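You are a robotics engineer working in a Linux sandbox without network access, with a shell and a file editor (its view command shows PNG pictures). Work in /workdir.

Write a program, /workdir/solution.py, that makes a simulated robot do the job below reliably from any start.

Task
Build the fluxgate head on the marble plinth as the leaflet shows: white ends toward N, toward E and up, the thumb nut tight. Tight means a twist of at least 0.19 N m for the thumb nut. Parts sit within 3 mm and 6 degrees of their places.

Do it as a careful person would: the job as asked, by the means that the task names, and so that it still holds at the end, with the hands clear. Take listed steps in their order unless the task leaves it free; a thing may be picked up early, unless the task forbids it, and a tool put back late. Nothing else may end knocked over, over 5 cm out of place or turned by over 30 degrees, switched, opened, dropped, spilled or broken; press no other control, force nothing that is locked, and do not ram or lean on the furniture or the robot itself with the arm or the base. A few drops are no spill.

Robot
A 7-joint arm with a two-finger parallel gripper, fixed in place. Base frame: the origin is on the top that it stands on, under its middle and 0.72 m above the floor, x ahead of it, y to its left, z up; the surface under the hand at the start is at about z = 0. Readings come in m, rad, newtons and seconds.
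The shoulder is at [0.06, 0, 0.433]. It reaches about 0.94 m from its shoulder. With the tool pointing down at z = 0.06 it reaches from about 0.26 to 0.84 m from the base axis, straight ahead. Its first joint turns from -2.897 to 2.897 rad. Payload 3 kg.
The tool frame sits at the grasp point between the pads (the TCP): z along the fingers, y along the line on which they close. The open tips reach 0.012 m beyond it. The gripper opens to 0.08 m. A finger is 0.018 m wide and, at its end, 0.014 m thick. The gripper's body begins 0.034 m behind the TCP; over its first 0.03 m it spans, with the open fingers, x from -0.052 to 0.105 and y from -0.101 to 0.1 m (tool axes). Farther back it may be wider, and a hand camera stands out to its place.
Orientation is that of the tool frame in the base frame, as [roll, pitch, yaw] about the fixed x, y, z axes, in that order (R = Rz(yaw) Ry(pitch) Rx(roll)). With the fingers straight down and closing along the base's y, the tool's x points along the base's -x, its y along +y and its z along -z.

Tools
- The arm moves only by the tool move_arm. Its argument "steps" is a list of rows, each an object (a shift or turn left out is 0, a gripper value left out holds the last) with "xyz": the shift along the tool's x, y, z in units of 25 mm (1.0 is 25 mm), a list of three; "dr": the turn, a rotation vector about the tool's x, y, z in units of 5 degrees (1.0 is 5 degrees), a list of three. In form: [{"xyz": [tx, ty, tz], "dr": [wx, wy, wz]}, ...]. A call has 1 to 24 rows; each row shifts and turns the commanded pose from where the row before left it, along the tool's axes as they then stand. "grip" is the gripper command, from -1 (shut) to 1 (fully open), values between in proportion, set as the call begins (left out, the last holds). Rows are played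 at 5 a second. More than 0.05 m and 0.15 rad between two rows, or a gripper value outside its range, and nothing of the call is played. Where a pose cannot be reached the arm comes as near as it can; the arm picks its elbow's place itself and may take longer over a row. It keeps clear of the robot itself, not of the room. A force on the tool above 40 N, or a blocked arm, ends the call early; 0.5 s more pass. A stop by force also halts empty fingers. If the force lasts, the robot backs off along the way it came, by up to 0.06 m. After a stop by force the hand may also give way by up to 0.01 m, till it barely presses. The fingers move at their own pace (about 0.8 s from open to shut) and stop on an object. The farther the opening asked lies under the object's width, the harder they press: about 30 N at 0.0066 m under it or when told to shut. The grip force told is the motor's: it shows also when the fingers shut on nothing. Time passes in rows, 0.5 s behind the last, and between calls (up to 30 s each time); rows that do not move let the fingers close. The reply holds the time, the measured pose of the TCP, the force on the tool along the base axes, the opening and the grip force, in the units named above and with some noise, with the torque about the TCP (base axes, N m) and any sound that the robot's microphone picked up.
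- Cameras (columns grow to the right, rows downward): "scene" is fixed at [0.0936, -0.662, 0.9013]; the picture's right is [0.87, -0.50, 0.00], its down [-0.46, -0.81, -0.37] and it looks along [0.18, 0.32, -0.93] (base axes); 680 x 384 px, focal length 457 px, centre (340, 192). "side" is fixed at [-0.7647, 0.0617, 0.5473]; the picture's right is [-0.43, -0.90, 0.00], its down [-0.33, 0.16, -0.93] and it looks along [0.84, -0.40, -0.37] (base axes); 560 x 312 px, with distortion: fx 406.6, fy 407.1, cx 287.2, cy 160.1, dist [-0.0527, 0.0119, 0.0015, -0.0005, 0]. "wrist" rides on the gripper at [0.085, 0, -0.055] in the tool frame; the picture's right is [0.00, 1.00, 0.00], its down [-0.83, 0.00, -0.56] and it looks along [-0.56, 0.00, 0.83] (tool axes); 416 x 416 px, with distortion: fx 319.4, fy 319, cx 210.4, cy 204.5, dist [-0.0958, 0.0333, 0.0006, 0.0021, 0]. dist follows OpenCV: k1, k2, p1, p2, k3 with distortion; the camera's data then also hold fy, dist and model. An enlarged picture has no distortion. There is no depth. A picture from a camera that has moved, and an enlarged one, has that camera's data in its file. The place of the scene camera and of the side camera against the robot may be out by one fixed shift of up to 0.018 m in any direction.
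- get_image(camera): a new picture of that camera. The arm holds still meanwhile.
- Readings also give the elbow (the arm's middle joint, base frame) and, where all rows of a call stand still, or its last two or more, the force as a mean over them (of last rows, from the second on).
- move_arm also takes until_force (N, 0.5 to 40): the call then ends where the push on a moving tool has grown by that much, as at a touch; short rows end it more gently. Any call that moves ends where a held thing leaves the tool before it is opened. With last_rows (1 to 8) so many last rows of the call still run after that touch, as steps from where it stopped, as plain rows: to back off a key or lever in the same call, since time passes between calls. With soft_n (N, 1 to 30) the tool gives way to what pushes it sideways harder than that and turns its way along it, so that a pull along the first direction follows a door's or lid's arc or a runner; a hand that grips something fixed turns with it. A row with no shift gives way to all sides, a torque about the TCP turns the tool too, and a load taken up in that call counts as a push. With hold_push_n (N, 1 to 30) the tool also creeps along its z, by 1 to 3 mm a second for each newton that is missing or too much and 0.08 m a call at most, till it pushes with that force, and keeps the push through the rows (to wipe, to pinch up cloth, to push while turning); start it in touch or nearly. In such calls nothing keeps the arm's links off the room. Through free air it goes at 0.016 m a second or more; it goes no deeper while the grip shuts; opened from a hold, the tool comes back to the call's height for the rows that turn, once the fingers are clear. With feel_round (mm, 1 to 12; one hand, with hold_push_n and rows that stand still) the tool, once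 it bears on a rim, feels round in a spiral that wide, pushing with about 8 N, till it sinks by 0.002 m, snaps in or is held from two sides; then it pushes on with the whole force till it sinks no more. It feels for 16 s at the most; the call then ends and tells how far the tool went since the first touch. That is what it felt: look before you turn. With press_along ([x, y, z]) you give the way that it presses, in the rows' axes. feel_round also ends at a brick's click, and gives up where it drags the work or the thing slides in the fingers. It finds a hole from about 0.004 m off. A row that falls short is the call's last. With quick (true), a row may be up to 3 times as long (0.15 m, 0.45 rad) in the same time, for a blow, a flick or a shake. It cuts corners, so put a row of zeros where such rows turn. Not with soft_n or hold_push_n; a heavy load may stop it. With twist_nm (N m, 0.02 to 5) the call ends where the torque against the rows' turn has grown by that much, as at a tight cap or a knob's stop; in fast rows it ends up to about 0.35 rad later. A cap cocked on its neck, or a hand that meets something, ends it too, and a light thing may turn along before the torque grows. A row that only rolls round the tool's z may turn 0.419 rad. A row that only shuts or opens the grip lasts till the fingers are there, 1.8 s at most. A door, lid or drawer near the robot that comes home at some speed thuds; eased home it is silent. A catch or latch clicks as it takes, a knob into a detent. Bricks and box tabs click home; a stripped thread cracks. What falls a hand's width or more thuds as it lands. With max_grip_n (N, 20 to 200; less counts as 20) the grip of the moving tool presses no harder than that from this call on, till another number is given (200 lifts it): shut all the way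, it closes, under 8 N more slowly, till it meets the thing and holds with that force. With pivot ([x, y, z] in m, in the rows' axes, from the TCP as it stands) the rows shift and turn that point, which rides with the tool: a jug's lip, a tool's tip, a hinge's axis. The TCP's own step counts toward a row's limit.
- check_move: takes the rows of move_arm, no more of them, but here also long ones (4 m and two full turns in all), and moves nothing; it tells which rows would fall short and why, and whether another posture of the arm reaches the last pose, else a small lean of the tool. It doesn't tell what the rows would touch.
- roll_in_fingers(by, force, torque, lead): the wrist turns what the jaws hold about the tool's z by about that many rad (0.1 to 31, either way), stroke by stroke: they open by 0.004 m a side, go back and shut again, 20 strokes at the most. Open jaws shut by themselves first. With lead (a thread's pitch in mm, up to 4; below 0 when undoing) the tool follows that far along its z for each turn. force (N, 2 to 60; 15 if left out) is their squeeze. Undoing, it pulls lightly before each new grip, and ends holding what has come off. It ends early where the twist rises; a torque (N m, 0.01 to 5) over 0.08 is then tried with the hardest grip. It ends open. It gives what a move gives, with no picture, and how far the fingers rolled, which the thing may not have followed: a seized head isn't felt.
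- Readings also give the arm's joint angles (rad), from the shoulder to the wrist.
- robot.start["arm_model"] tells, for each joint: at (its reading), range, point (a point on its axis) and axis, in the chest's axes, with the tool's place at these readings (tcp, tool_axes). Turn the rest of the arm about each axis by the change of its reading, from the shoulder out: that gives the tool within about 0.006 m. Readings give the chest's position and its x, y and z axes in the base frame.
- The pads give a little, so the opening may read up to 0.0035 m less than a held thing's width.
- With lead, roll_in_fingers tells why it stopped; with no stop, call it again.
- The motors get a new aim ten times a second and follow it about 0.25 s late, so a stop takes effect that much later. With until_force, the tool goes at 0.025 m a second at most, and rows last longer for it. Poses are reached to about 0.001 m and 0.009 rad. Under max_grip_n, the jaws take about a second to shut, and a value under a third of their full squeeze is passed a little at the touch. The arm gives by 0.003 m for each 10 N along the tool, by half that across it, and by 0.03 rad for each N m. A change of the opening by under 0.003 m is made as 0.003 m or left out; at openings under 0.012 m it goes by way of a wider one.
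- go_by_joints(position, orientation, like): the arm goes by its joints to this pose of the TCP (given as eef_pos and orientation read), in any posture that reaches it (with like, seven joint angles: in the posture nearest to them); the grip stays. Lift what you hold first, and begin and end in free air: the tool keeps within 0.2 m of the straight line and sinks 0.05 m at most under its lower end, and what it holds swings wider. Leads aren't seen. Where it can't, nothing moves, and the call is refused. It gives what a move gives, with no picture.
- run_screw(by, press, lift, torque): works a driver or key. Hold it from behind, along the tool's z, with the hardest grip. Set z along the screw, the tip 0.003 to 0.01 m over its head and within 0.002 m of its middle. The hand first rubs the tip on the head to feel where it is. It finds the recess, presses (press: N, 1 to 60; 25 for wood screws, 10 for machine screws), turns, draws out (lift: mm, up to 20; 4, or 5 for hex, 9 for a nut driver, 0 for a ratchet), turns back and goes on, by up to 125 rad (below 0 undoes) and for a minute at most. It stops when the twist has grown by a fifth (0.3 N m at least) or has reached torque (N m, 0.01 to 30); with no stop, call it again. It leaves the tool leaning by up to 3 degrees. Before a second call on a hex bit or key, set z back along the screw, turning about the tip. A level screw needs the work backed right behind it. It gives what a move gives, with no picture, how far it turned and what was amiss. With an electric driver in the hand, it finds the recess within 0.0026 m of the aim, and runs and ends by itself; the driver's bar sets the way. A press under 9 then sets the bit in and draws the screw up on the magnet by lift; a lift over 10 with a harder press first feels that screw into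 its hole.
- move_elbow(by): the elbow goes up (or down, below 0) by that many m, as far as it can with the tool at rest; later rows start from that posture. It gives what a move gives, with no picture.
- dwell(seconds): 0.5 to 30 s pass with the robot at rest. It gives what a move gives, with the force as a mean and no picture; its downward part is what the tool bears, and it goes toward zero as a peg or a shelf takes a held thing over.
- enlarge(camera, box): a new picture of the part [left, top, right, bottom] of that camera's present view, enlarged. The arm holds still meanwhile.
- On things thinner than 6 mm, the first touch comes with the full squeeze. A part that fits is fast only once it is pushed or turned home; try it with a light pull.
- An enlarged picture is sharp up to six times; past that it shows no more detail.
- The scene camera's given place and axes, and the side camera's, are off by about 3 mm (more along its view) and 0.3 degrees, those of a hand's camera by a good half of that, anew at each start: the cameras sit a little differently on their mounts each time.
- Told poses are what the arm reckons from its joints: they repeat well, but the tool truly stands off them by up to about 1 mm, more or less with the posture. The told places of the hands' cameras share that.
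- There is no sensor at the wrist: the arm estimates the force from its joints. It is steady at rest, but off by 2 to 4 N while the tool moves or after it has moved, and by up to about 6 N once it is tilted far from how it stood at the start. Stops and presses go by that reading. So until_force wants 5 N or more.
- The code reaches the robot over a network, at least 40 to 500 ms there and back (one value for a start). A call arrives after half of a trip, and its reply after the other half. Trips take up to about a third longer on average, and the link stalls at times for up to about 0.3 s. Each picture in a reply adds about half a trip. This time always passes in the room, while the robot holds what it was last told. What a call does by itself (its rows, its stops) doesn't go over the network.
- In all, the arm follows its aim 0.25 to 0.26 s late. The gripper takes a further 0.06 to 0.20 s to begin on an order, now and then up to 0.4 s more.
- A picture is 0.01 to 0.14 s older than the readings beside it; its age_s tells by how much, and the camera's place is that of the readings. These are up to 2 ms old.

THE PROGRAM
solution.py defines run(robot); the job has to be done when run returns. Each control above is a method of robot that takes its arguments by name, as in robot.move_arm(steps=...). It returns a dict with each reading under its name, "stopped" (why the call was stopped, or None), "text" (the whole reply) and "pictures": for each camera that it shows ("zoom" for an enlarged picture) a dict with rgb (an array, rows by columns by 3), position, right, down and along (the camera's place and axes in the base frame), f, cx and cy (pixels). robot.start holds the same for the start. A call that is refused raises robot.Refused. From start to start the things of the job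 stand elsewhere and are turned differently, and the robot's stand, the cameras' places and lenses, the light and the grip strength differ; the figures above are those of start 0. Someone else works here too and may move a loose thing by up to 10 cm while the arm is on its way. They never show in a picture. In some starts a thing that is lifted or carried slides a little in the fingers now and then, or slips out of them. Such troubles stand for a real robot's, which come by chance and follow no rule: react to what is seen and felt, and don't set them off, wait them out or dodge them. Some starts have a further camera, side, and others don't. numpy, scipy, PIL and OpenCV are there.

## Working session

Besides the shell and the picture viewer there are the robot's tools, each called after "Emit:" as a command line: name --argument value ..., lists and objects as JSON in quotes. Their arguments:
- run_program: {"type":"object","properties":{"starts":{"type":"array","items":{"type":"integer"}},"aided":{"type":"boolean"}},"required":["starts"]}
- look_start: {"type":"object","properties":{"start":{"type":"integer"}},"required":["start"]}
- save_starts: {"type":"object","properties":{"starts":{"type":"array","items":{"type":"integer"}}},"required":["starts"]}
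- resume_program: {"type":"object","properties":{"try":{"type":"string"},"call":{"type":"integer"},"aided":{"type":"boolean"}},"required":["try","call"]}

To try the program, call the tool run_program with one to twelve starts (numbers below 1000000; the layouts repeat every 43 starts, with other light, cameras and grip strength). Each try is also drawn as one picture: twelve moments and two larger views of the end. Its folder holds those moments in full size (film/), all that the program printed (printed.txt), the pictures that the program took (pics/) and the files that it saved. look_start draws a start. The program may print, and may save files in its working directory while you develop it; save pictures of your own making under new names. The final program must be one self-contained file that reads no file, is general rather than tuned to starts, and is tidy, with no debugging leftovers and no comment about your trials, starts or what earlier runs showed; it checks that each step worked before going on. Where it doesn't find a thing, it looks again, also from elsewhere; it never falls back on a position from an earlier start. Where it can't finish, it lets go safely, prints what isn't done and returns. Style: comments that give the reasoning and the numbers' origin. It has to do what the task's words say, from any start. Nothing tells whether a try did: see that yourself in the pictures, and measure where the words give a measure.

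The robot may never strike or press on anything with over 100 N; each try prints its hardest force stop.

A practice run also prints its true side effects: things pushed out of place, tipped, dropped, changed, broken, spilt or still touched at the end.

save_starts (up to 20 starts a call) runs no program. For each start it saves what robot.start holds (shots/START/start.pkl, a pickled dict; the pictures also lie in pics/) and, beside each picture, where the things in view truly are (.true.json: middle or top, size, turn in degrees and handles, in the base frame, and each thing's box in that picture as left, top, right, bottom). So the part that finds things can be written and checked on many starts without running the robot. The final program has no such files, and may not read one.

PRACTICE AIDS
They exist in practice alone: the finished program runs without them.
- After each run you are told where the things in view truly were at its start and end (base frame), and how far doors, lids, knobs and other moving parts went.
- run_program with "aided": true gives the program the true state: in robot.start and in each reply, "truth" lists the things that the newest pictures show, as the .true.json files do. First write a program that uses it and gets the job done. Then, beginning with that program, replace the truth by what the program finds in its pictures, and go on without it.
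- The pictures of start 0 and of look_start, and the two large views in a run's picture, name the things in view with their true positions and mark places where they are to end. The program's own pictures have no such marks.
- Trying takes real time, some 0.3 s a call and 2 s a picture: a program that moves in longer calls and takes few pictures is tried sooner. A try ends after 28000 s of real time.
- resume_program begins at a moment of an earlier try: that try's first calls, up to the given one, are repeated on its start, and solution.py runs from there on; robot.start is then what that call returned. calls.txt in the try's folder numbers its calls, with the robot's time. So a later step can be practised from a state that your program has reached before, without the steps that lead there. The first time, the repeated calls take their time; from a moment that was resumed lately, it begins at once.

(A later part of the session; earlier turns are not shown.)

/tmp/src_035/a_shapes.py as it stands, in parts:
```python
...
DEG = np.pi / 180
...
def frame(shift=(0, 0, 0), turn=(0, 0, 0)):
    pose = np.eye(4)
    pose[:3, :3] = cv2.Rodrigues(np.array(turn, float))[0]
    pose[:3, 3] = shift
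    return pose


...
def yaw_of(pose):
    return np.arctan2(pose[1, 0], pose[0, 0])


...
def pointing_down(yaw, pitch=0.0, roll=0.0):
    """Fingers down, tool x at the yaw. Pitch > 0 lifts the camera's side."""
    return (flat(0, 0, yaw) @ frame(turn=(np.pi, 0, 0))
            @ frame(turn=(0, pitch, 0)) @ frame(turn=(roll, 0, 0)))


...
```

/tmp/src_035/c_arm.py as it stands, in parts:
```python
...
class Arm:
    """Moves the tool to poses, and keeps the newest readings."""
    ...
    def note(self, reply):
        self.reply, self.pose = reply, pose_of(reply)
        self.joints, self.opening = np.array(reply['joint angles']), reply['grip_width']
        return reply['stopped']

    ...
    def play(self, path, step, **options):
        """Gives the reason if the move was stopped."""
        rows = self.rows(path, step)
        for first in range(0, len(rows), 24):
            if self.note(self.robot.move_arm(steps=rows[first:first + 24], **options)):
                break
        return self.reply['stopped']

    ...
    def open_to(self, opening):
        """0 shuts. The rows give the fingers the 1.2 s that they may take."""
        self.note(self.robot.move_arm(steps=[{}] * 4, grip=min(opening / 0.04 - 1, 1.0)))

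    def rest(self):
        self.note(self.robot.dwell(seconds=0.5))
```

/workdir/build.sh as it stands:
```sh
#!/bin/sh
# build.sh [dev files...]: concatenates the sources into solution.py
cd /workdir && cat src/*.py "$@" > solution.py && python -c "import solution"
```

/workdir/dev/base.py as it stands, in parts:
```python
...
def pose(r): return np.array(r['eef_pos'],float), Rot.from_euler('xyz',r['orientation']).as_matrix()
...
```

View /tmp/s237.png

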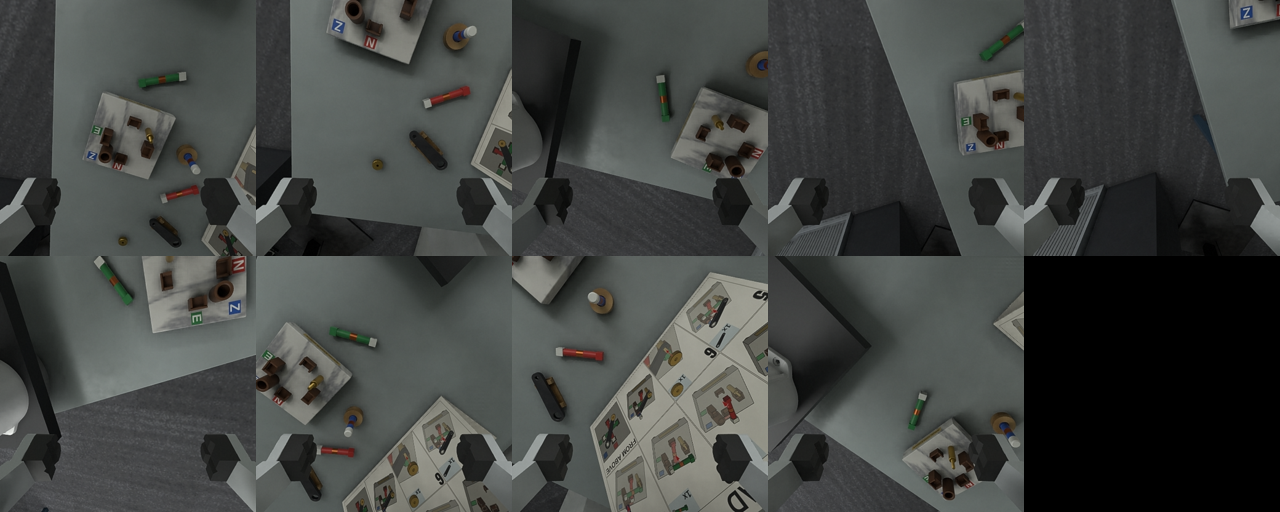

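```bash
cd /workdir && sed -n 268,292p runs/035_start239/trace.txt | cut -c1-200; for s in 235 236 238 240 241 242 243 246; do echo $s; grep '^roll\|^thread' -B2 runs/035_start$s/trace.txt | grep '^roll' | cut -c1-170; done; tail -28 runs/035_start239/calls.txt | head -10 | cut -c1-300
```

```text
   fit#76 thumb nut share 0.96 [101.2, -449.9, 75.2] yaw -104.2 tilt 0.2 d [-0.6, 0.3, 0.2]
   fit#77 thumb nut share 0.52 [101.1, -450.3, 91.7] yaw -104.2 tilt 1.2 d [-0.1, -0.4, -0.5]
sight_load held [0.17, -0.67, 14.65] x [-1.0, 0.012, 0.002] z [-0.002, 0.007, -1.0]
pick === thumb nut  real 574s
play err [-0.1, 0.3, 0.6] t=353.3 [101.7, -449.9, 160.6] yaw 75.1 tilt 0.1 F=[0.5, 0.5, 0.3] w=0.0246 
swing dq 0.02 q [-0.9, 0.2, -0.0, 2.7, 0.0, 0.2, 0.2] t=355.9 [298.7, -324.6, 167.9] yaw 111.4 tilt 0.4 F=[0.4, 0.2, 0.4] w=0.0246 
   fit#78 thumb nut share 0.93 [298.1, -324.3, 152.9] yaw -67.9 tilt 0.3 d [-0.1, 0.2, -0.3]
   fit#79 thumb nut share 0.41 [298.3, -324.9, 169.3] yaw -68.0 tilt 1.7 d [0.2, -0.5, -0.6]
sight_load held [0.41, -0.7, 14.97] x [-1.0, 0.012, 0.003] z [-0.003, 0.006, -1.0]
   fit#80 plinth share 0.79 [291.8, -371.8, 0.0] yaw -142.9 tilt 0.0 d [0.4, -0.1, 0.0]
play err [-0.3, -0.0, 0.5] t=361.0 [298.8, -324.3, 122.7] yaw 111.4 tilt 0.6 F=[0.6, 0.6, 1.0] w=0.0246 
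   fit#81 thumb nut share 0.98 [297.8, -323.7, 108.1] yaw -68.0 tilt 0.3 d [-0.2, 0.6, 0.3]
   fit#82 thumb nut share 0.49 [298.0, -324.0, 124.4] yaw -68.0 tilt 2.1 d [0.2, -0.5, -0.7]
sight_load held [1.04, -0.61, 14.7] x [-1.0, 0.011, 0.004] z [-0.004, 0.005, -1.0]
   fit#83 plinth share 0.78 [292.0, -371.8, -0.1] yaw -142.9 tilt 0.0 d [0.2, 0.0, -0.1]
play err [-0.3, 0.0, -0.5] t=365.3 [299.2, -324.8, 117.3] yaw 111.4 tilt 0.4 F=[-0.4, 1.7, 1.8] w=0.0246 
play err [0.3, 0.5, 10.6] t=367.3 [299.8, -324.3, 113.4] yaw 111.4 tilt 0.6 F=[-0.2, 1.3, 2.5] w=0.0246 stopped in row 6: the force on the tool changed by as much as was asked; the commanded pose now 
feel_round t=374.4 [299.5, -324.5, 106.7] yaw 111.7 tilt 0.7 F=[0.2, 1.9, 1.6] w=0.0246 stopped in row 5: it sank and bears again, or is held from two sides; the commanded pose is now the measured o
play err [0.0, 0.0, 3.9] t=375.9 [299.5, -324.5, 106.7] yaw 111.7 tilt 0.7 F=[-0.1, 1.1, 2.2] w=0.0246 stopped in row 4: the force on the tool changed by as much as was asked; the commanded pose now l
lower === True h -0.1
play err [-0.1, 0.1, -0.3] t=379.9 [299.4, -324.4, 106.4] yaw 25.5 tilt 0.5 F=[-0.3, 1.9, 5.3] w=0.0246 
play err [0.0, 0.0, -4.9] t=381.4 [299.4, -324.4, 106.5] yaw 25.6 tilt 0.5 F=[0.1, 0.5, 1.1] w=0.0246 stopped in row 4: the force on the tool changed by as much as was asked; the commanded pose now li
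thread === True
seat ===   real 659s
install === thumb nut  real 659s
235
roll by 12.0 rolled 12.008 strokes 5 t=385.8 [560.9, -288.2, 104.4] yaw 107.9 tilt 0.9 F=[-0.4, -1.8, -0.9] w=0.039 
roll by 12.0 rolled 12.008 strokes 6 t=439.9 [560.4, -287.9, 103.4] yaw 140.4 tilt 1.5 F=[-0.2, -0.6, -0.8] w=0.0395 
roll by 8.2 rolled 8.186 strokes 4 t=471.4 [560.9, -287.2, 102.7] yaw 31.0 tilt 1.9 F=[0.6, 0.0, -0.1] w=0.0385 
roll by 10.0 rolled 3.997 strokes 4 t=508.2 [560.7, -287.6, 102.2] yaw -165.2 tilt 1.3 F=[0.4, -0.7, 0.2] w=0.0386 the twist at the wrist rose to the torque asked for
236
roll by 12.0 rolled 12.008 strokes 5 t=357.3 [441.0, 155.2, 106.0] yaw 73.6 tilt 0.6 F=[0.1, 1.1, 0.6] w=0.0392 
roll by 12.0 rolled 12.008 strokes 5 t=411.2 [440.6, 155.6, 103.8] yaw 105.7 tilt 1.0 F=[0.3, -0.3, -0.1] w=0.0388 
roll by 8.2 rolled 8.186 strokes 4 t=452.2 [440.7, 154.8, 104.2] yaw 176.4 tilt 1.4 F=[0.0, -0.6, 0.9] w=0.0388 
roll by 10.0 rolled 6.353 strokes 7 t=505.2 [439.9, 155.0, 104.0] yaw -19.1 tilt 1.2 F=[0.5, 1.0, -0.2] w=0.0388 the twist at the wrist rose to the torque asked for
238
roll by 12.0 rolled 12.008 strokes 5 t=389.1 [179.5, 421.2, 105.0] yaw -158.4 tilt 1.2 F=[-0.3, 1.6, -0.8] w=0.0391 
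roll by 12.0 rolled 12.008 strokes 6 t=443.3 [179.6, 421.1, 103.1] yaw -127.0 tilt 1.8 F=[1.1, 1.8, -0.4] w=0.0396 
roll by 8.2 rolled 8.186 strokes 4 t=474.6 [180.0, 420.7, 101.2] yaw 123.6 tilt 1.7 F=[1.0, -0.1, -0.9] w=0.0386 
roll by 10.0 rolled 4.259 strokes 4 t=511.1 [179.6, 421.0, 100.4] yaw -70.5 tilt 1.4 F=[-0.8, 2.6, -0.6] w=0.0386 the twist at the wrist rose to the torque asked for
240
roll by 12.0 rolled 12.008 strokes 5 t=448.1 [516.8, 17.7, 107.1] yaw 60.4 tilt 0.7 F=[-0.8, -0.8, 0.6] w=0.0386 
roll by 12.0 rolled 12.008 strokes 5 t=501.2 [516.5, 17.5, 106.0] yaw 92.1 tilt 1.2 F=[-1.4, 0.4, -0.2] w=0.0386 
roll by 8.2 rolled 8.186 strokes 4 t=542.8 [516.1, 17.6, 104.4] yaw 163.1 tilt 1.2 F=[-2.5, -0.6, 0.6] w=0.0388 
roll by 10.0 rolled 4.59 strokes 4 t=572.0 [516.2, 17.4, 104.6] yaw 132.2 tilt 1.1 F=[-1.3, 0.7, 0.2] w=0.0388 the twist at the wrist rose to the torque asked for
241
roll by 12.0 rolled 12.008 strokes 6 t=407.4 [562.8, 445.2, 104.3] yaw -112.1 tilt 0.8 F=[-0.7, 1.1, 0.1] w=0.0387 
roll by 12.0 rolled 12.008 strokes 5 t=451.5 [563.0, 445.5, 101.9] yaw 99.9 tilt 0.5 F=[-1.8, 0.5, 0.2] w=0.0387 
roll by 8.2 rolled 8.186 strokes 4 t=492.2 [563.1, 446.3, 101.8] yaw 170.7 tilt 1.0 F=[-2.2, 0.1, -1.7] w=0.0387 
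roll by 10.0 rolled 4.608 strokes 5 t=531.5 [561.8, 445.8, 101.0] yaw 176.2 tilt 1.0 F=[-1.0, 1.2, 0.5] w=0.0387 the twist at the wrist rose to the torque asked for
242
roll by 12.0 rolled 12.008 strokes 6 t=375.4 [430.0, 229.9, 103.1] yaw -150.9 tilt 1.3 F=[-0.3, 0.0, -1.3] w=0.0386 
roll by 12.0 rolled 12.008 strokes 6 t=430.4 [429.3, 229.6, 101.7] yaw -119.0 tilt 1.6 F=[-0.3, 1.0, -0.1] w=0.0383 
roll by 8.2 rolled 8.186 strokes 4 t=462.0 [428.9, 230.3, 100.5] yaw 131.9 tilt 2.1 F=[-0.4, 0.9, -0.1] w=0.0386 
roll by 10.0 rolled 3.595 strokes 3 t=489.0 [429.0, 230.3, 99.4] yaw 121.8 tilt 1.6 F=[0.0, 0.1, -1.2] w=0.0386 the twist at the wrist rose to the torque asked for
243
roll by 12.0 rolled 12.008 strokes 5 t=454.5 [401.8, 363.4, 108.1] yaw 107.3 tilt 0.1 F=[-0.5, 1.2, -0.8] w=0.0386 
roll by 12.0 rolled 12.008 strokes 5 t=507.6 [401.6, 363.5, 107.3] yaw 139.4 tilt 0.4 F=[-0.7, 1.3, 1.3] w=0.0383 
roll by 8.2 rolled 8.186 strokes 4 t=548.5 [401.5, 363.0, 106.4] yaw -149.9 tilt 0.7 F=[0.0, 2.5, 2.1] w=0.0383 
roll by 10.0 rolled 10.001 strokes 7 t=606.3 [401.2, 362.3, 105.6] yaw -2.8 tilt 0.5 F=[-3.4, 1.6, -0.1] w=0.0389 
roll by -1.5 rolled -1.501 strokes 3 t=621.0 [401.6, 362.8, 105.8] yaw 82.6 tilt 0.7 F=[-1.3, 2.1, -0.1] w=0.0394 
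roll by 7.5 rolled 7.505 strokes 3 t=646.5 [401.6, 363.2, 105.3] yaw -167.5 tilt 0.8 F=[-0.8, 3.0, 0.1] w=0.0386 
roll by -1.5 rolled -1.501 strokes 2 t=662.4 [401.7, 363.4, 106.2] yaw -112.1 tilt 0.8 F=[-0.6, 0.9, -0.3] w=0.0383 
roll by 7.5 rolled 7.505 strokes 6 t=705.0 [401.7, 363.2, 105.9] yaw 179.3 tilt 0.5 F=[-2.1, 0.0, 2.4] w=0.0389 
roll by -1.5 rolled -1.501 strokes 3 t=719.3 [401.5, 363.2, 105.8] yaw -95.3 tilt 0.5 F=[-2.1, 1.0, -1.7] w=0.0383 
roll by 7.5 rolled 7.505 strokes 6 t=764.2 [400.4, 362.9, 105.9] yaw 14.3 tilt 0.7 F=[-0.1, 0.1, 0.0] w=0.0389 
roll by -1.5 rolled -1.501 strokes 3 t=778.8 [401.4, 362.6, 105.8] yaw 99.0 tilt 0.6 F=[-1.5, -0.1, 0.4] w=0.0386 
roll by 7.5 rolled 7.505 strokes 3 t=800.7 [401.1, 363.1, 105.6] yaw -150.8 tilt 0.6 F=[0.6, 0.4, 2.0] w=0.0389 
roll by -1.5 rolled -1.501 strokes 3 t=815.3 [401.3, 363.2, 105.7] yaw -65.6 tilt 0.5 F=[-2.4, 0.9, 1.2] w=0.0383 
roll by 7.5 rolled 7.505 strokes 4 t=849.3 [401.3, 362.7, 105.8] yaw -135.2 tilt 0.3 F=[-2.2, -1.1, -1.9] w=0.0389 
roll by -1.5 rolled -1.501 strokes 2 t=856.6 [401.6, 362.6, 105.9] yaw -49.3 tilt 0.4 F=[-1.5, 0.1, 0.3] w=0.0394 
roll by 7.5 rolled 7.505 strokes 4 t=890.6 [401.6, 363.1, 105.6] yaw -119.0 tilt 0.9 F=[-1.9, 0.7, -0.3] w=0.0386 
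roll by -1.5 rolled -0.192 strokes 2 t=900.8 [400.3, 363.4, 105.8] yaw -104.3 tilt 0.8 F=[-2.1, 0.2, 1.7] w=0.0244 the force on the tool passed its limit at 40 N (the rea
roll by 7.5 rolled 4.416 strokes 4 t=932.1 [399.9, 362.2, 106.1] yaw -117.0 tilt 0.6 F=[-1.1, 1.6, 1.2] w=0.0386 the twist at the wrist rose to the torque asked for
246
roll by 12.0 rolled 12.008 strokes 5 t=343.9 [479.6, 272.2, 105.8] yaw 168.9 tilt 0.8 F=[2.4, 0.9, -0.3] w=0.0384 
roll by 12.0 rolled 12.008 strokes 6 t=396.8 [479.1, 272.3, 104.5] yaw -159.9 tilt 1.2 F=[2.6, 1.0, 1.0] w=0.0384 
roll by 8.2 rolled 8.186 strokes 4 t=428.6 [479.0, 272.7, 104.0] yaw 90.8 tilt 1.1 F=[1.7, 2.3, 0.6] w=0.0384 
roll by 10.0 rolled 3.997 strokes 4 t=464.9 [479.0, 272.0, 103.0] yaw -96.4 tilt 1.0 F=[0.8, -1.4, -0.2] w=0.0384 the twist at the wrist rose to the torque asked for
204 367.3 s move_arm
205 374.4 s move_arm
206 375.9 s move_arm
207 379.9 s move_arm
208 381.4 s move_arm
209 434.1 s roll_in_fingers
210 487.6 s roll_in_fingers
211 518.5 s roll_in_fingers
212 572.5 s roll_in_fingers
213 587.3 s roll_in_fingers
```

```bash
cd /workdir && cat > dev/x_twist.py <<'E'

def run(robot):
    arm = Arm(robot)
    print(robot.start['text'][:900])
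    def show(tag):
        r = arm.reply; print(tag, r['t'], (arm.pose[:3,3]*1e3).round(1), round(yaw_of(arm.pose)/DEG,1), 'q7', arm.joints[6], 'F', r['contact_force'], 'T', r['ft_torque'], 'w', r['grip_width'], 'f', r['finger_force'], (r['stopped'] or '')[:70], r.get('heard'))
    show('start'); print(arm.chain.limits[6])
    for k in range(2):
        arm.open_to(0); show('shut')
        for i in range(4):
            arm.note(robot.move_arm(steps=[{'dr': [0,0,0.4]}]*12, twist_nm=0.3)); show('turn')
            st = arm.reply['stopped']
            if st: arm.rest(); show('rest'); break
        arm.open_to(0.04); show('open')
        arm.note(robot.move_arm(steps=[{'dr': [0,0,-4.8]}]*(i+1))); show('back')
E
./build.sh dev/x_twist.py
```

```text
(no output)
```

Emit:
resume_program --try "035_start239" --call 211

```text
start 239: the program ran to its end; ended at 561 s after 14 calls; force stops 0; side effects: none; picture: runs/036_start239/film.png
truly, at the start (base frame, m): marble plinth middle [0.293, -0.372, 0.05], turned -143.0 degrees; fluxgate sensor middle [0.112, -0.245, 0.008], turned -146.0 degrees; fluxgate sensor middle [0.146, -0.325, 0.008], turned 12.0 degrees; fluxgate sensor middle [0.473, -0.416, 0.043], turned -31.0 degrees; clamp strap middle [0.301, -0.612, 0.019], turned 54.0 degrees; thumb nut middle [0.102, -0.451, 0.007], turned 89.0 degrees; leaflet middle [0.407, -0.088, 0.133], turned -45.0 degrees; sensor block middle [0.473, -0.416, 0.01], turned -31.0 degrees
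truly, at the end (base frame, m): marble plinth middle [0.289, -0.376, 0.05], turned -142.0 degrees; fluxgate sensor middle [0.289, -0.376, 0.052], turned -52.0 degrees; fluxgate sensor middle [0.289, -0.376, 0.069], turned -142.0 degrees; fluxgate sensor middle [0.284, -0.424, 0.082], turned -52.0 degrees; clamp strap middle [0.289, -0.378, 0.082], turned -97.0 degrees; thumb nut middle [0.295, -0.328, 0.093], turned -153.0 degrees; sensor block middle [0.473, -0.417, 0.01], turned -31.0 degrees; leaflet middle [0.407, -0.088, 0.133], turned -45.0 degrees; strap rest middle [0.3, -0.614, 0.007], turned 54.0 degrees
t: 518.5
eef_pos: [0.3011, -0.3241, 0.1036]
orientation: [3.128, -0.026, -0.337]
contact_force: [-0.8, 0.8, 0.6]
mean force: [-1.14, 0.64, 0.41]
ft_torque: [0.0, -0.11, 0.0]
grip_width: 0.0386
finger_force: 0.2
joint angles: [-0.237, 0.522, -0.471, 2.543, 1.173, 0.243, 1.669]
elbow: [0.266, -0.0892, 0.67]
chest position: [-0.0001, -0.0001, 0.4331]
chest axes: [[1.0, 0.0, 0.0], [0.0, 1.0, 0.0], [0.0, 0.0, 1.0]]
fingers rolled: 8.186
strokes: 4
start 518.5 [ 301.1 -324.1  103.6] -19.3 q7 1.669 F [-0.8, 0.8, 0.6] T [0.0, -0.11, 0.0] w 0.0386 f 0.2  None
[-3.64774  2.07694]
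shut 520.3 [ 300.9 -324.6  103.7] -19.3 q7 1.669 F [-1.6, -1.7, 0.6] T [0.01, -0.1, 0.01] w 0.0246 f 20.6  None
turn 524.7 [ 300.4 -325.1  103.9] -43.4 q7 2.07 F [1.8, -3.5, 2.0] T [-0.19, -0.02, -0.08] w 0.0246 f 20.8  None
turn 529.5 [ 298.5 -323.2  101.7] -54.5 q7 2.072 F [5.6, 8.2, 1.6] T [-0.11, 0.06, 0.06] w 0.0246 f 21.3  None
turn 532.6 [ 295.1 -323.7  101.1] -61.9 q7 2.075 F [5.7, 10.9, 1.1] T [0.13, 0.01, 0.25] w 0.0248 f 20.5  None
turn 536.0 [ 294.4 -325.2  102. ] -78.4 q7 2.023 F [2.8, 8.4, 0.8] T [0.18, 0.09, 0.04] w 0.0251 f 21.1  None
open 538.2 [ 294.5 -325.2  102. ] -78.4 q7 2.025 F [0.1, -0.5, 0.7] T [0.15, -0.09, 0.04] w 0.04 f 0.0  None
back 539.9 [ 294.  -329.9  104.4] 18.7 q7 1.1 F [-1.2, 0.1, 0.8] T [-0.03, -0.1, 0.19] w 0.04 f 0.1  None
shut 541.9 [ 292.6 -325.2  102.9] 18.3 q7 1.105 F [-3.0, 12.1, 0.4] T [0.06, -0.15, 0.07] w 0.0251 f 21.7  None
turn 546.3 [ 293.5 -324.7  102.1] -5.8 q7 1.333 F [-3.7, 11.6, 1.0] T [0.25, -0.15, 0.15] w 0.0251 f 21.0  None
turn 549.9 [ 294.1 -325.1  101.8] -29.8 q7 1.546 F [2.0, 10.6, 2.1] T [0.02, -0.12, 0.27] w 0.0246 f 21.0  None
turn 553.0 [ 294.7 -326.   101.6] -54.3 q7 1.77 F [1.4, 8.8, 1.0] T [0.1, -0.06, 0.14] w 0.0248 f 20.5  None
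turn 556.6 [ 294.2 -326.4  102.3] -78.4 q7 1.92 F [0.9, 7.8, 1.2] T [0.03, 0.06, 0.2] w 0.0251 f 21.6  None
open 558.8 [ 294.2 -326.4  102.2] -78.4 q7 1.927 F [-0.4, 0.8, 1.3] T [-0.03, -0.12, 0.16] w 0.04 f 0.1  None
back 560.6 [ 294.2 -329.6  104.2] 18.7 q7 0.874 F [0.2, -0.6, -0.9] T [0.03, -0.18, 0.16] w 0.04 f 0.1  None
```

```bash
cd /workdir && for d in runs/0{20,30,35}_start*; do echo -n "$(basename $d) f=$(grep '^open_to 0.000' $d/trace.txt | tail -1 | sed 's/.*f=\([0-9.]*\).*/\1/') rolls=$(grep -c '^roll' $d/trace.txt) last=$(grep '^roll by 10' $d/trace.txt | cut -d' ' -f5) $(grep '^swing' $d/trace.txt | awk -v n=$(grep -n '^roll' $d/trace.txt | head -1 | cut -d: -f1) 'END{}'; awk '/^swing/{l=$0} /^roll/{print l; exit}' $d/trace.txt | sed 's/.* q \(\[[^]]*\]\).*/\1/')"; echo; done
cat > dev/x_twist.py <<'E'

def run(robot):
    arm = Arm(robot)
    def show(tag):
        r = arm.reply; print(tag, r['t'], (arm.pose[:3,3]*1e3).round(1), round(yaw_of(arm.pose)/DEG,1), 'q567', arm.joints[4:].round(2), 'F', r['contact_force'], 'T', r['ft_torque'], 'w', r['grip_width'], 'f', r['finger_force'], (r['stopped'] or '')[:70], r.get('heard'))
    show('start')
    for k in range(2):
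        n = int((arm.joints[6] + 1.5) / 0.419)
        if n > 0: arm.note(robot.move_arm(steps=[{'dr': [0,0,-4.8]}]*n)); show('back')
        arm.play([frame((0.2995,-0.3245,0.101)) @ pointing_down(yaw_of(arm.pose))], 0.002); show('centre')
        arm.open_to(0); show('shut')
        for i in range(3):
            arm.note(robot.move_arm(steps=[{'dr': [0,0,0.4]}]*12, twist_nm=0.3)); show('turn')
            st = arm.reply['stopped']
            if st: arm.rest(); show('rest'); break
        arm.open_to(0.04); show('open')
E
./build.sh dev/x_twist.py
```

```text
020_start10 f=40.7 rolls=4 last=3.979 [-1.0, 0.1, -0.0, 2.9, 0.1, 0.1, -3.1]
020_start12 f=30.0 rolls=4 last=5.236 [1.0, 0.4, 0.0, 2.3, -0.0, 0.4, -1.3]
020_start15 f=35.3 rolls=4 last=3.875 [0.1, 0.2, -0.0, 2.7, -0.1, 0.3, -1.2]
020_start16 f=35.9 rolls=4 last=3.718 [-1.2, 0.3, -0.0, 2.4, 0.0, 0.4, -1.1]
020_start17 f=43.0 rolls=4 last=3.91 [-1.0, 0.0, -0.0, 3.0, 0.0, 0.2, -0.2]
020_start18 f=39.3 rolls=4 last=3.875 [0.1, 0.3, 0.0, 2.6, -0.0, 0.3, -1.2]
020_start19 f=23.1 rolls=6 last=10.001 [-0.8, 0.1, 0.0, 2.8, -0.1, 0.2, -1.2]
020_start3 f=29.8 rolls=4 last=5.201 [-0.1, 0.3, -0.0, 2.4, 0.0, 0.4, -0.4]
020_start50 f=30.9 rolls=4 last=6.231 [-0.8, 0.3, 0.0, 2.5, 0.0, 0.3, 0.7]
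020_start56 f=26.9 rolls=4 last=4.433 [-1.2, 0.4, 0.0, 2.3, 0.0, 0.4, -3.2]
020_start6 f=33.4 rolls=4 last=3.822 [-0.2, 0.2, 0.0, 2.8, 0.0, 0.2, -3.1]
020_start9 f=29.7 rolls=4 last=4.904 [-0.7, 0.0, -0.1, 3.0, 0.0, 0.1, -1.1]
030_start86 f=28.7 rolls=4 last=4.014 [-1.4, 0.3, -0.0, 2.5, -0.0, 0.3, -2.4]
030_start87 f=42.7 rolls=4 last=4.294 [0.1, 0.6, 0.0, 1.9, -0.0, 0.6, -2.5]
030_start88 f=32.0 rolls=4 last=4.206 [-1.1, 0.1, 0.0, 2.9, 0.0, 0.2, -2.4]
030_start89 f=28.7 rolls=0 last= 
030_start90 f=25.2 rolls=0 last= 
030_start91 f=36.1 rolls=4 last=4.294 [0.9, 0.7, 0.0, 1.7, 0.0, 0.7, 0.6]
030_start92 f=40.0 rolls=4 last=3.997 [-0.2, 0.2, -0.0, 2.8, -0.0, 0.2, -3.1]
030_start93 f=40.2 rolls=4 last=4.014 [-0.8, 0.3, -0.0, 2.5, 0.0, 0.3, -2.4]
030_start94 f=20.8 rolls=10 last=10.001 [1.3, 0.2, 0.0, 2.7, -0.1, 0.2, -1.4]
030_start95 f=22.5 rolls=8 last=10.001 [-0.8, 0.0, -0.1, 3.0, -0.0, 0.1, -1.1]
030_start96 f=22.3 rolls=10 last=10.001 [-1.1, 0.1, 0.0, 2.9, 0.0, 0.2, -3.4]
030_start99 f=20.2 rolls=10 last=10.001 [-1.2, 0.4, 0.0, 2.3, 0.0, 0.4, 1.2]
035_start235 f=36.1 rolls=4 last=3.997 [-0.5, 0.5, -0.0, 2.1, 0.0, 0.5, -0.2]
035_start236 f=25.7 rolls=4 last=6.353 [0.4, 0.2, 0.0, 2.7, -0.0, 0.3, -1.8]
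035_start237 f= rolls=0 last= 
035_start238 f=29.2 rolls=4 last=4.259 [1.2, 0.3, 0.1, 2.6, -0.0, 0.3, -0.0]
035_start239 f=21.1 rolls=21 last=10.001 [-0.9, 0.2, -0.0, 2.7, 0.0, 0.2, 0.2]
035_start240 f=26.3 rolls=4 last=4.59 [0.1, 0.3, -0.0, 2.5, 0.0, 0.3, 1.1]
035_start241 f=25.3 rolls=4 last=4.608 [0.7, 0.7, 0.0, 1.7, -0.0, 0.7, -1.4]
035_start242 f=41.4 rolls=4 last=3.595 [0.5, 0.3, 0.0, 2.6, -0.0, 0.3, -0.9]
035_start243 f=22.4 rolls=18 last=10.001 [0.8, 0.4, 0.0, 2.4, 0.0, 0.4, 1.1]
035_start245 f=24.2 rolls=0 last= 
035_start246 f=36.7 rolls=4 last=3.997 [0.5, 0.4, 0.0, 2.4, -0.0, 0.4, -3.3]
```

Emit:
resume_program --try "035_start239" --call 212

```text
start 239: the program ran to its end; ended at 600 s after 13 calls; force stops 0; side effects: none; picture: runs/037_start239/film.png
truly, at the start (base frame, m): marble plinth middle [0.293, -0.372, 0.05], turned -143.0 degrees; fluxgate sensor middle [0.112, -0.245, 0.008], turned -146.0 degrees; fluxgate sensor middle [0.146, -0.325, 0.008], turned 12.0 degrees; fluxgate sensor middle [0.473, -0.416, 0.043], turned -31.0 degrees; clamp strap middle [0.301, -0.612, 0.019], turned 54.0 degrees; thumb nut middle [0.102, -0.451, 0.007], turned 89.0 degrees; leaflet middle [0.407, -0.088, 0.133], turned -45.0 degrees; sensor block middle [0.473, -0.416, 0.01], turned -31.0 degrees
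truly, at the end (base frame, m): marble plinth middle [0.293, -0.371, 0.05], turned -143.0 degrees; fluxgate sensor middle [0.293, -0.372, 0.052], turned -53.0 degrees; fluxgate sensor middle [0.293, -0.372, 0.069], turned -143.0 degrees; fluxgate sensor middle [0.286, -0.419, 0.082], turned -53.0 degrees; clamp strap middle [0.292, -0.374, 0.082], turned -99.0 degrees; thumb nut middle [0.3, -0.324, 0.093], turned 119.0 degrees; sensor block middle [0.473, -0.417, 0.01], turned -31.0 degrees; leaflet middle [0.407, -0.088, 0.133], turned -45.0 degrees; strap rest middle [0.3, -0.614, 0.007], turned 54.0 degrees
start 572.5 [ 299.6 -323.9  101.9] 127.8 q567 [ 0.56  0.06 -0.45] F [-0.3, -0.9, 1.2] T [0.09, -0.18, 0.14] w 0.0392 f 0.2  None
back 573.7 [ 299.6 -324.3  102.4] 176.1 q567 [ 0.19  0.03 -1.01] F [-0.5, 0.7, 1.7] T [-0.19, -0.15, -0.03] w 0.0392 f 0.1  None
centre 574.6 [ 299.4 -324.7  100.5] 175.5 q567 [ 0.19  0.07 -1.  ] F [-0.4, 1.1, 1.5] T [-0.2, -0.12, 0.01] w 0.0392 f 0.1  None
shut 576.6 [ 299.3 -324.   101.7] 175.5 q567 [ 0.19  0.07 -1.  ] F [0.0, 3.4, 2.6] T [-0.12, 0.08, 0.0] w 0.0251 f 21.1  None
turn 579.6 [ 299.  -323.8  101.6] 161.7 q567 [ 0.29  0.08 -0.84] F [0.6, 1.5, 0.8] T [-0.06, -0.22, 0.15] w 0.0246 f 20.5 stopped in row 8: the torque grew by the amount asked; the commanded p None
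rest 580.9 [ 299.  -323.8  101.6] 161.8 q567 [ 0.29  0.08 -0.84] F [-0.1, 0.3, 0.8] T [-0.16, -0.11, 0.08] w 0.0246 f 21.1  None
open 582.6 [ 299.  -323.8  101.5] 161.8 q567 [ 0.29  0.07 -0.84] F [-0.1, 0.9, 0.8] T [-0.12, -0.16, 0.07] w 0.0397 f 0.1  None
back 583.6 [ 299.  -324.1  101.4] -174.1 q567 [ 0.1   0.07 -1.12] F [-0.3, 1.1, 2.1] T [-0.09, -0.22, 0.22] w 0.0397 f 0.1  None
centre 584.6 [ 299.1 -324.   101.4] -174.5 q567 [ 0.11  0.07 -1.11] F [0.3, 1.3, 2.2] T [-0.13, -0.15, 0.22] w 0.0397 f 0.1  None
shut 586.4 [ 299.8 -323.9  101.2] -174.4 q567 [ 0.11  0.07 -1.11] F [0.3, 1.9, 1.8] T [-0.17, -0.05, 0.27] w 0.0251 f 21.2  None
turn 590.0 [ 300.1 -323.9  101. ] 162.0 q567 [ 0.28  0.07 -0.83] F [0.1, 0.5, 0.4] T [-0.1, -0.28, 0.39] w 0.0248 f 21.2  None
turn 593.6 [ 299.8 -323.7  101. ] 137.9 q567 [ 0.45  0.08 -0.54] F [0.1, 1.5, 0.5] T [-0.07, -0.04, 0.12] w 0.0248 f 21.2  None
turn 598.0 [ 300. -324.  101.] 113.9 q567 [ 0.6   0.11 -0.24] F [0.4, 0.0, 1.3] T [-0.02, -0.14, 0.2] w 0.0251 f 20.9  None
open 599.7 [ 300.  -324.   100.9] 113.8 q567 [ 0.6   0.11 -0.24] F [0.2, -0.6, 1.2] T [-0.04, -0.07, 0.17] w 0.0402 f 0.0  None
```

```bash
cd /workdir && grep roll_in runs/035_start242/calls.txt; for r in 020_start19 030_start94 030_start95 030_start96 030_start99; do grep '^roll' runs/$r/trace.txt | tail -1 | cut -c1-260; done
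cat > dev/x_twist.py <<'E'

def run(robot):
    arm = Arm(robot)
    def nut():
        t = [t for t in arm.reply.get('truth', []) if 'nut' in t['name']]
        return (t[0].get('yaw'), t[0].get('centre')) if t else None
    def show(tag):
        r = arm.reply; print(tag, round(arm.pose[2,3]*1e3,1), round(yaw_of(arm.pose)/DEG,1), 'q7', arm.joints[6].round(2), 'F', r['contact_force'], 'Tz', r['ft_torque'][2], 'f', r['finger_force'], (r['stopped'] or '')[:40], r.get('heard') or '', nut())
    show('start')
    centre = arm.pose[:3, 3].copy(); centre[2] = 0.101
    for grip in (20, 20, 0, 25, 30, 35):
        n = int((arm.joints[6] + 2.5) / 0.419)
        if n > 0: arm.note(robot.move_arm(steps=[{'dr': [0,0,-4.8]}]*n))
        arm.play([frame(centre) @ pointing_down(yaw_of(arm.pose))], 0.002)
        if grip: arm.note(robot.move_arm(steps=[{}]*8, grip=-1, max_grip_n=grip))
        show(f'shut {grip}')
        for i in range(5):
            arm.note(robot.move_arm(steps=[{'dr': [0,0,0.6]}]*12)); show('  turn')
        arm.open_to(0.04); show('open')
E
./build.sh dev/x_twist.py
```

```text
194 375.4 s roll_in_fingers
195 430.4 s roll_in_fingers
196 462.0 s roll_in_fingers
197 489.0 s roll_in_fingers
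roll by 7.5 rolled 5.463 strokes 7 t=516.2 [312.3, -269.9, 100.6] yaw 112.8 tilt 1.4 F=[0.1, -0.3, -1.8] w=0.0387 the twist at the wrist rose to the torque asked for
roll by 7.5 rolled 2.688 strokes 4 t=747.5 [164.1, 380.0, 100.3] yaw -75.8 tilt 1.7 F=[0.9, -0.1, -0.7] w=0.0388 the twist at the wrist rose to the torque asked for
roll by 7.5 rolled 5.341 strokes 4 t=719.4 [260.6, -226.8, 108.7] yaw 59.0 tilt 1.4 F=[2.4, -4.6, -0.7] w=0.0384 the twist at the wrist rose to the torque asked for
roll by 7.5 rolled 0.855 strokes 2 t=693.4 [242.2, -295.1, 103.1] yaw 22.2 tilt 0.7 F=[-1.0, -0.5, -0.9] w=0.04 the twist at the wrist rose to the torque asked for
roll by 7.5 rolled 3.979 strokes 4 t=736.2 [256.6, -478.3, 103.8] yaw 171.4 tilt 2.2 F=[-0.4, 1.1, -0.3] w=0.0387 the twist at the wrist rose to the torque asked for
```

Emit:
resume_program --try "035_start242" --call 196 --aided true

```text
start 242: the program ran to its end; ended at 594 s after 53 calls; force stops 0; side effects: none; picture: runs/038_start242/film.png
truly, at the start (base frame, m): marble plinth middle [0.436, 0.278, 0.05], turned 39.0 degrees; fluxgate sensor middle [0.285, 0.234, 0.008], turned 146.0 degrees; fluxgate sensor middle [0.244, 0.133, 0.008], turned 123.0 degrees; fluxgate sensor middle [0.588, 0.36, 0.043], turned 66.0 degrees; clamp strap middle [0.671, 0.423, 0.019], turned 129.0 degrees; thumb nut middle [0.562, 0.424, 0.007], turned 155.0 degrees; sensor block middle [0.588, 0.36, 0.01], turned 66.0 degrees
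truly, at the end (base frame, m): marble plinth middle [0.435, 0.277, 0.05], turned 38.0 degrees; fluxgate sensor middle [0.435, 0.278, 0.052], turned 128.0 degrees; fluxgate sensor middle [0.435, 0.277, 0.069], turned 39.0 degrees; fluxgate sensor middle [0.44, 0.325, 0.082], turned 76.0 degrees; clamp strap middle [0.436, 0.279, 0.082], turned 83.0 degrees; thumb nut middle [0.429, 0.229, 0.093], turned 138.0 degrees; sensor block middle [0.588, 0.36, 0.01], turned 66.0 degrees; strap rest middle [0.672, 0.421, 0.007], turned 129.0 degrees; leaflet middle [0.316, 0.557, 0.133], turned 27.0 degrees
.0 f 0.1   (144.0, [0.429, 0.23, 0.093])
  turn 101.1 -108.4 q7 -0.43 F [0.3, -0.5, -0.6] Tz 0.0 f 0.0   (144.0, [0.429, 0.23, 0.093])
  turn 101.1 -144.3 q7 0.02 F [0.3, 0.3, -0.9] Tz -0.03 f 0.1   (144.0, [0.429, 0.23, 0.093])
  turn 100.7 179.6 q7 0.45 F [0.1, 0.5, -1.2] Tz -0.01 f 0.0   (144.0, [0.429, 0.23, 0.093])
  turn 101.5 143.5 q7 0.92 F [-1.6, 0.8, -0.7] Tz -0.04 f 0.1   (144.0, [0.429, 0.23, 0.093])
open 101.4 143.7 q7 0.92 F [-2.1, 0.9, -0.8] Tz -0.03 f 0.0   (144.0, [0.429, 0.23, 0.093])
shut 25 100.6 -24.1 q7 -1.54 F [0.9, 0.2, -0.7] Tz 0.09 f 23.9   (144.0, [0.429, 0.229, 0.093])
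  turn 100.5 -60.2 q7 -1.04 F [0.7, 0.5, -1.0] Tz 0.24 f 25.0   (143.0, [0.429, 0.229, 0.093])
  turn 100.3 -96.1 q7 -0.56 F [-0.3, 0.6, -0.4] Tz 0.08 f 25.2   (143.0, [0.429, 0.229, 0.093])
  turn 100.1 -132.3 q7 -0.1 F [-0.5, 0.9, -0.1] Tz 0.12 f 26.1   (142.0, [0.429, 0.229, 0.093])
  turn 100.2 -168.3 q7 0.34 F [-1.0, 1.6, -1.5] Tz 0.0 f 24.1   (142.0, [0.429, 0.229, 0.093])
  turn 100.1 156.1 q7 0.78 F [-0.3, -0.4, -0.4] Tz 0.16 f 23.4   (142.0, [0.429, 0.229, 0.093])
open 100.0 155.5 q7 0.78 F [0.4, -0.2, -0.5] Tz -0.02 f 0.1   (142.0, [0.429, 0.229, 0.093])
shut 30 100.4 -36.4 q7 -1.38 F [-0.9, -0.1, 0.9] Tz 0.05 f 26.2   (142.0, [0.429, 0.229, 0.093])
  turn 100.5 -72.0 q7 -0.89 F [-0.4, 0.0, -1.6] Tz 0.08 f 26.2   (142.0, [0.429, 0.229, 0.093])
  turn 100.5 -108.5 q7 -0.42 F [1.8, 2.2, 0.3] Tz 0.02 f 25.3   (142.0, [0.429, 0.229, 0.093])
  turn 101.5 -144.1 q7 0.03 F [-0.3, -0.7, 2.0] Tz 0.0 f 24.1   (141.0, [0.429, 0.229, 0.093])
  turn 101.2 -179.8 q7 0.46 F [-0.7, 0.3, 0.5] Tz 0.14 f 24.6   (141.0, [0.429, 0.229, 0.093])
  turn 101.4 144.1 q7 0.91 F [-0.4, 0.7, -0.1] Tz 0.22 f 25.6   (141.0, [0.429, 0.229, 0.093])
open 101.3 143.6 q7 0.92 F [-0.9, 1.0, -0.3] Tz 0.09 f 0.1   (141.0, [0.429, 0.229, 0.093])
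shut 35 100.6 -24.4 q7 -1.54 F [0.6, 0.2, 0.5] Tz 0.06 f 32.3   (141.0, [0.429, 0.229, 0.093])
  turn 100.5 -59.7 q7 -1.04 F [0.3, 0.3, 0.2] Tz 0.42 f 32.2   (139.0, [0.429, 0.229, 0.093])
  turn 100.4 -96.0 q7 -0.55 F [1.6, 0.3, -0.5] Tz 0.19 f 33.2   (139.0, [0.429, 0.229, 0.093])
  turn 100.2 -132.2 q7 -0.09 F [-1.7, -0.2, 1.0] Tz 0.1 f 33.5   (138.0, [0.429, 0.229, 0.093])
  turn 100.2 -168.2 q7 0.35 F [0.0, 0.7, 0.3] Tz -0.01 f 33.5   (138.0, [0.429, 0.229, 0.093])
  turn 100.1 155.8 q7 0.79 F [-1.5, 0.1, 0.2] Tz 0.05 f 31.6   (138.0, [0.429, 0.229, 0.093])
open 100.1 155.8 q7 0.79 F [-1.2, -0.4, 0.1] Tz 0.0 f 0.1   (138.0, [0.429, 0.229, 0.093])
```

```bash
cd /workdir && head -17 runs/038_start242/printed.txt | cut -c1-130
```

```text
start 100.5 132.0 q7 1.09 F [-0.4, 0.9, -0.1] Tz 0.02 f 0.0   (27.0, [0.429, 0.23, 0.093])
shut 20 101.1 -36.3 q7 -1.4 F [0.3, 1.4, -1.3] Tz -0.04 f 20.7   (27.0, [0.429, 0.23, 0.093])
  turn 100.9 -72.3 q7 -0.9 F [-0.7, 1.3, -1.2] Tz 0.09 f 19.9   (-9.0, [0.429, 0.23, 0.093])
  turn 100.7 -108.4 q7 -0.42 F [0.0, 1.2, 0.0] Tz 0.0 f 20.7   (-45.0, [0.429, 0.23, 0.093])
  turn 100.6 -144.2 q7 0.02 F [0.1, 0.4, -1.4] Tz -0.02 f 19.9   (-81.0, [0.429, 0.23, 0.093])
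  turn 100.5 179.7 q7 0.47 F [0.5, 0.4, 0.2] Tz -0.01 f 20.2   (-117.0, [0.429, 0.23, 0.093])
  turn 100.6 143.9 q7 0.91 F [-0.2, -0.5, 0.0] Tz 0.06 f 20.1   (-152.0, [0.429, 0.23, 0.093])
open 100.5 143.9 q7 0.91 F [0.0, -0.2, -0.2] Tz 0.07 f 0.1   (-152.0, [0.429, 0.23, 0.093])
shut 20 100.7 -24.1 q7 -1.54 F [0.8, 0.7, -0.3] Tz 0.0 f 20.0   (-153.0, [0.429, 0.23, 0.093])
  turn 100.5 -60.3 q7 -1.04 F [0.7, 1.3, -0.4] Tz -0.01 f 19.8   (171.0, [0.429, 0.23, 0.093])
  turn 100.4 -96.2 q7 -0.56 F [1.0, 0.8, -0.1] Tz 0.07 f 20.7   (148.0, [0.429, 0.23, 0.093])
  turn 100.5 -132.2 q7 -0.1 F [-0.1, 1.6, 0.2] Tz 0.04 f 20.9   (145.0, [0.429, 0.23, 0.093])
  turn 100.3 -168.3 q7 0.33 F [-2.3, 0.4, -0.3] Tz -0.04 f 19.0   (145.0, [0.429, 0.23, 0.093])
  turn 100.2 156.0 q7 0.77 F [-1.3, 1.4, 0.1] Tz 0.19 f 19.6   (144.0, [0.429, 0.23, 0.093])
open 100.1 155.5 q7 0.78 F [-0.4, 0.6, -0.6] Tz -0.03 f 0.0   (144.0, [0.429, 0.23, 0.093])
shut 0 101.3 -36.2 q7 -1.4 F [-0.3, 0.5, -0.8] Tz -0.03 f 0.0   (144.0, [0.429, 0.23, 0.093])
  turn 101.1 -72.5 q7 -0.89 F [-0.9, 0.8, -0.9] Tz 0.0 f 0.1   (144.0, [0.429, 0.23, 0.093])
```

```bash
cd /workdir && cat > dev/x_twist.py <<'E'

def run(robot):
    arm = Arm(robot)
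    def nut():
        t = [t for t in arm.reply.get('truth', []) if 'nut' in t['name']]
        return t[0].get('yaw') if t else None
    def turn(deg, step, **k):
        n = int(round(abs(deg) / step))
        while n > 0:
            if arm.note(robot.move_arm(steps=[{'dr': [0,0,np.sign(deg)*step/5]}]*min(n,24), **k)): break
            n -= 24
    centre = arm.pose[:3, 3].copy(); centre[2] = 0.101
    def regrip(grip=200, q7=None):
        arm.open_to(0.04)
        if q7 is not None:
            n = int((arm.joints[6] - q7) / 0.419)
            if n > 0: arm.note(robot.move_arm(steps=[{'dr': [0,0,-4.8]}]*n))
            arm.play([frame(centre) @ pointing_down(yaw_of(arm.pose))], 0.002)
        arm.note(robot.move_arm(steps=[{}]*8, grip=-1, max_grip_n=grip))
    regrip(q7=-3.3); turn(228, 12); print('near', nut())
    regrip(q7=-2.5)
    for T in (0.1, 0.15, 0.2, 0.25, 0.3, 0.35, 0.4, 0.5):
        out = []
        for k in range(3):
            y = yaw_of(arm.pose); t0 = arm.reply['ft_torque'][2]
            turn(19.2, 0.8, twist_nm=T)
            out.append(f"turned {((y - yaw_of(arm.pose))/DEG+180)%360-180:.1f} Tz {t0}->{arm.reply['ft_torque'][2]} {'STOP' if arm.reply['stopped'] else '-'} nut {nut()}")
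            regrip(q7=-2.5 if arm.joints[6] > 0.5 else None)
        print(T, ' | '.join(out))
E
./build.sh dev/x_twist.py
```

```text
(no output)
```

Emit:
resume_program --try "035_start242" --call 196 --aided true

```text
start 242: the program ran to its end; ended at 639 s after 81 calls; force stops 0; side effects: fg nut is still touched; picture: runs/039_start242/film.png
truly, at the start (base frame, m): marble plinth middle [0.436, 0.278, 0.05], turned 39.0 degrees; fluxgate sensor middle [0.285, 0.234, 0.008], turned 146.0 degrees; fluxgate sensor middle [0.244, 0.133, 0.008], turned 123.0 degrees; fluxgate sensor middle [0.588, 0.36, 0.043], turned 66.0 degrees; clamp strap middle [0.671, 0.423, 0.019], turned 129.0 degrees; thumb nut middle [0.562, 0.424, 0.007], turned 155.0 degrees; sensor block middle [0.588, 0.36, 0.01], turned 66.0 degrees
truly, at the end (base frame, m): marble plinth middle [0.434, 0.277, 0.05], turned 38.0 degrees; fluxgate sensor middle [0.435, 0.278, 0.052], turned 128.0 degrees; fluxgate sensor middle [0.434, 0.277, 0.069], turned 38.0 degrees; fluxgate sensor middle [0.44, 0.325, 0.082], turned 76.0 degrees; clamp strap middle [0.436, 0.279, 0.082], turned 83.0 degrees; thumb nut middle [0.429, 0.229, 0.093], turned 132.0 degrees; sensor block middle [0.588, 0.36, 0.01], turned 66.0 degrees; strap rest middle [0.672, 0.421, 0.007], turned 129.0 degrees; leaflet middle [0.316, 0.557, 0.133], turned 27.0 degrees
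near 158.0
0.1 turned 3.5 Tz -0.05->0.0 STOP nut 155.0 | turned 4.3 Tz -0.02->-0.08 STOP nut 151.0 | turned 0.4 Tz -0.03->-0.12 STOP nut 151.0
0.15 turned 0.9 Tz -0.04->-0.03 STOP nut 150.0 | turned 0.7 Tz -0.05->-0.1 STOP nut 149.0 | turned 0.7 Tz -0.09->-0.08 STOP nut 149.0
0.2 turned 14.9 Tz -0.03->-0.03 STOP nut 145.0 | turned 0.3 Tz -0.04->-0.09 STOP nut 145.0 | turned 0.7 Tz -0.08->-0.32 STOP nut 145.0
0.25 turned 0.9 Tz -0.13->-0.24 STOP nut 144.0 | turned 0.8 Tz -0.12->-0.19 STOP nut 144.0 | turned 0.7 Tz -0.03->-0.13 STOP nut 144.0
0.3 turned 1.0 Tz -0.05->-0.1 STOP nut 144.0 | turned 4.3 Tz 0.0->-0.08 STOP nut 140.0 | turned 0.4 Tz 0.02->-0.11 STOP nut 140.0
0.35 turned 1.0 Tz 0.05->-0.05 STOP nut 140.0 | turned 0.5 Tz 0.0->-0.02 STOP nut 139.0 | turned 1.3 Tz 0.11->0.04 STOP nut 139.0
0.4 turned 1.6 Tz 0.18->0.03 STOP nut 138.0 | turned 0.6 Tz 0.19->0.08 STOP nut 137.0 | turned 4.6 Tz 0.14->0.19 STOP nut 135.0
0.5 turned 19.4 Tz 0.36->0.13 - nut 134.0 | turned 18.6 Tz -0.08->0.23 - nut 133.0 | turned 19.4 Tz 0.09->0.23 - nut 132.0
```

```bash
cd /workdir && cat > dev/x_twist.py <<'E'

def run(robot):
    arm = Arm(robot)
    def nut():
        t = [t for t in arm.reply.get('truth', []) if 'nut' in t['name']]
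        return t[0].get('yaw') if t else None
    def turn(deg, step, **k):
        n = int(round(abs(deg) / step))
        while n > 0:
            if arm.note(robot.move_arm(steps=[{'dr': [0,0,np.sign(deg)*step/5]}]*min(n,24), **k)): break
            n -= 24
    centre = arm.pose[:3, 3].copy(); centre[2] = 0.101
    n = int((arm.joints[6] + 2) / 0.419)
    if n > 0: arm.note(robot.move_arm(steps=[{'dr': [0,0,-4.8]}]*n))
    arm.play([frame(centre) @ pointing_down(yaw_of(arm.pose))], 0.002)
    out = []
    for i in range(6): turn(2, 2); out.append(arm.reply['ft_torque'][2])
    print('open', out, arm.joints)
    arm.open_to(0); print('shut', arm.reply['ft_torque'], arm.reply['finger_force'], nut())
    out = []
    for i in range(32): turn(2, 2); out.append(f"{(yaw_of(arm.pose)/DEG - nut()) % 30:.0f}:{arm.reply['ft_torque'][2]}/{arm.opening*1e3:.1f}")
    print(' '.join(out), nut())
    out = []
    for i in range(16):
        turn(2, 2); a = arm.reply['ft_torque'][2]; arm.rest(); a2 = arm.reply['ft_torque'][2]; ph = (yaw_of(arm.pose)/DEG - nut()) % 30 if nut() else -1
        arm.open_to(0.034); b = arm.reply['ft_torque'][2]; ph = (yaw_of(arm.pose)/DEG - nut()) % 30
        arm.open_to(0); out.append(f"{ph:.0f}:{a},{a2},open {b},shut {arm.reply['ft_torque'][2]}")
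    print(' | '.join(out), nut())
    arm.open_to(0.04)
E
./build.sh dev/x_twist.py
```

```text
(no output)
```

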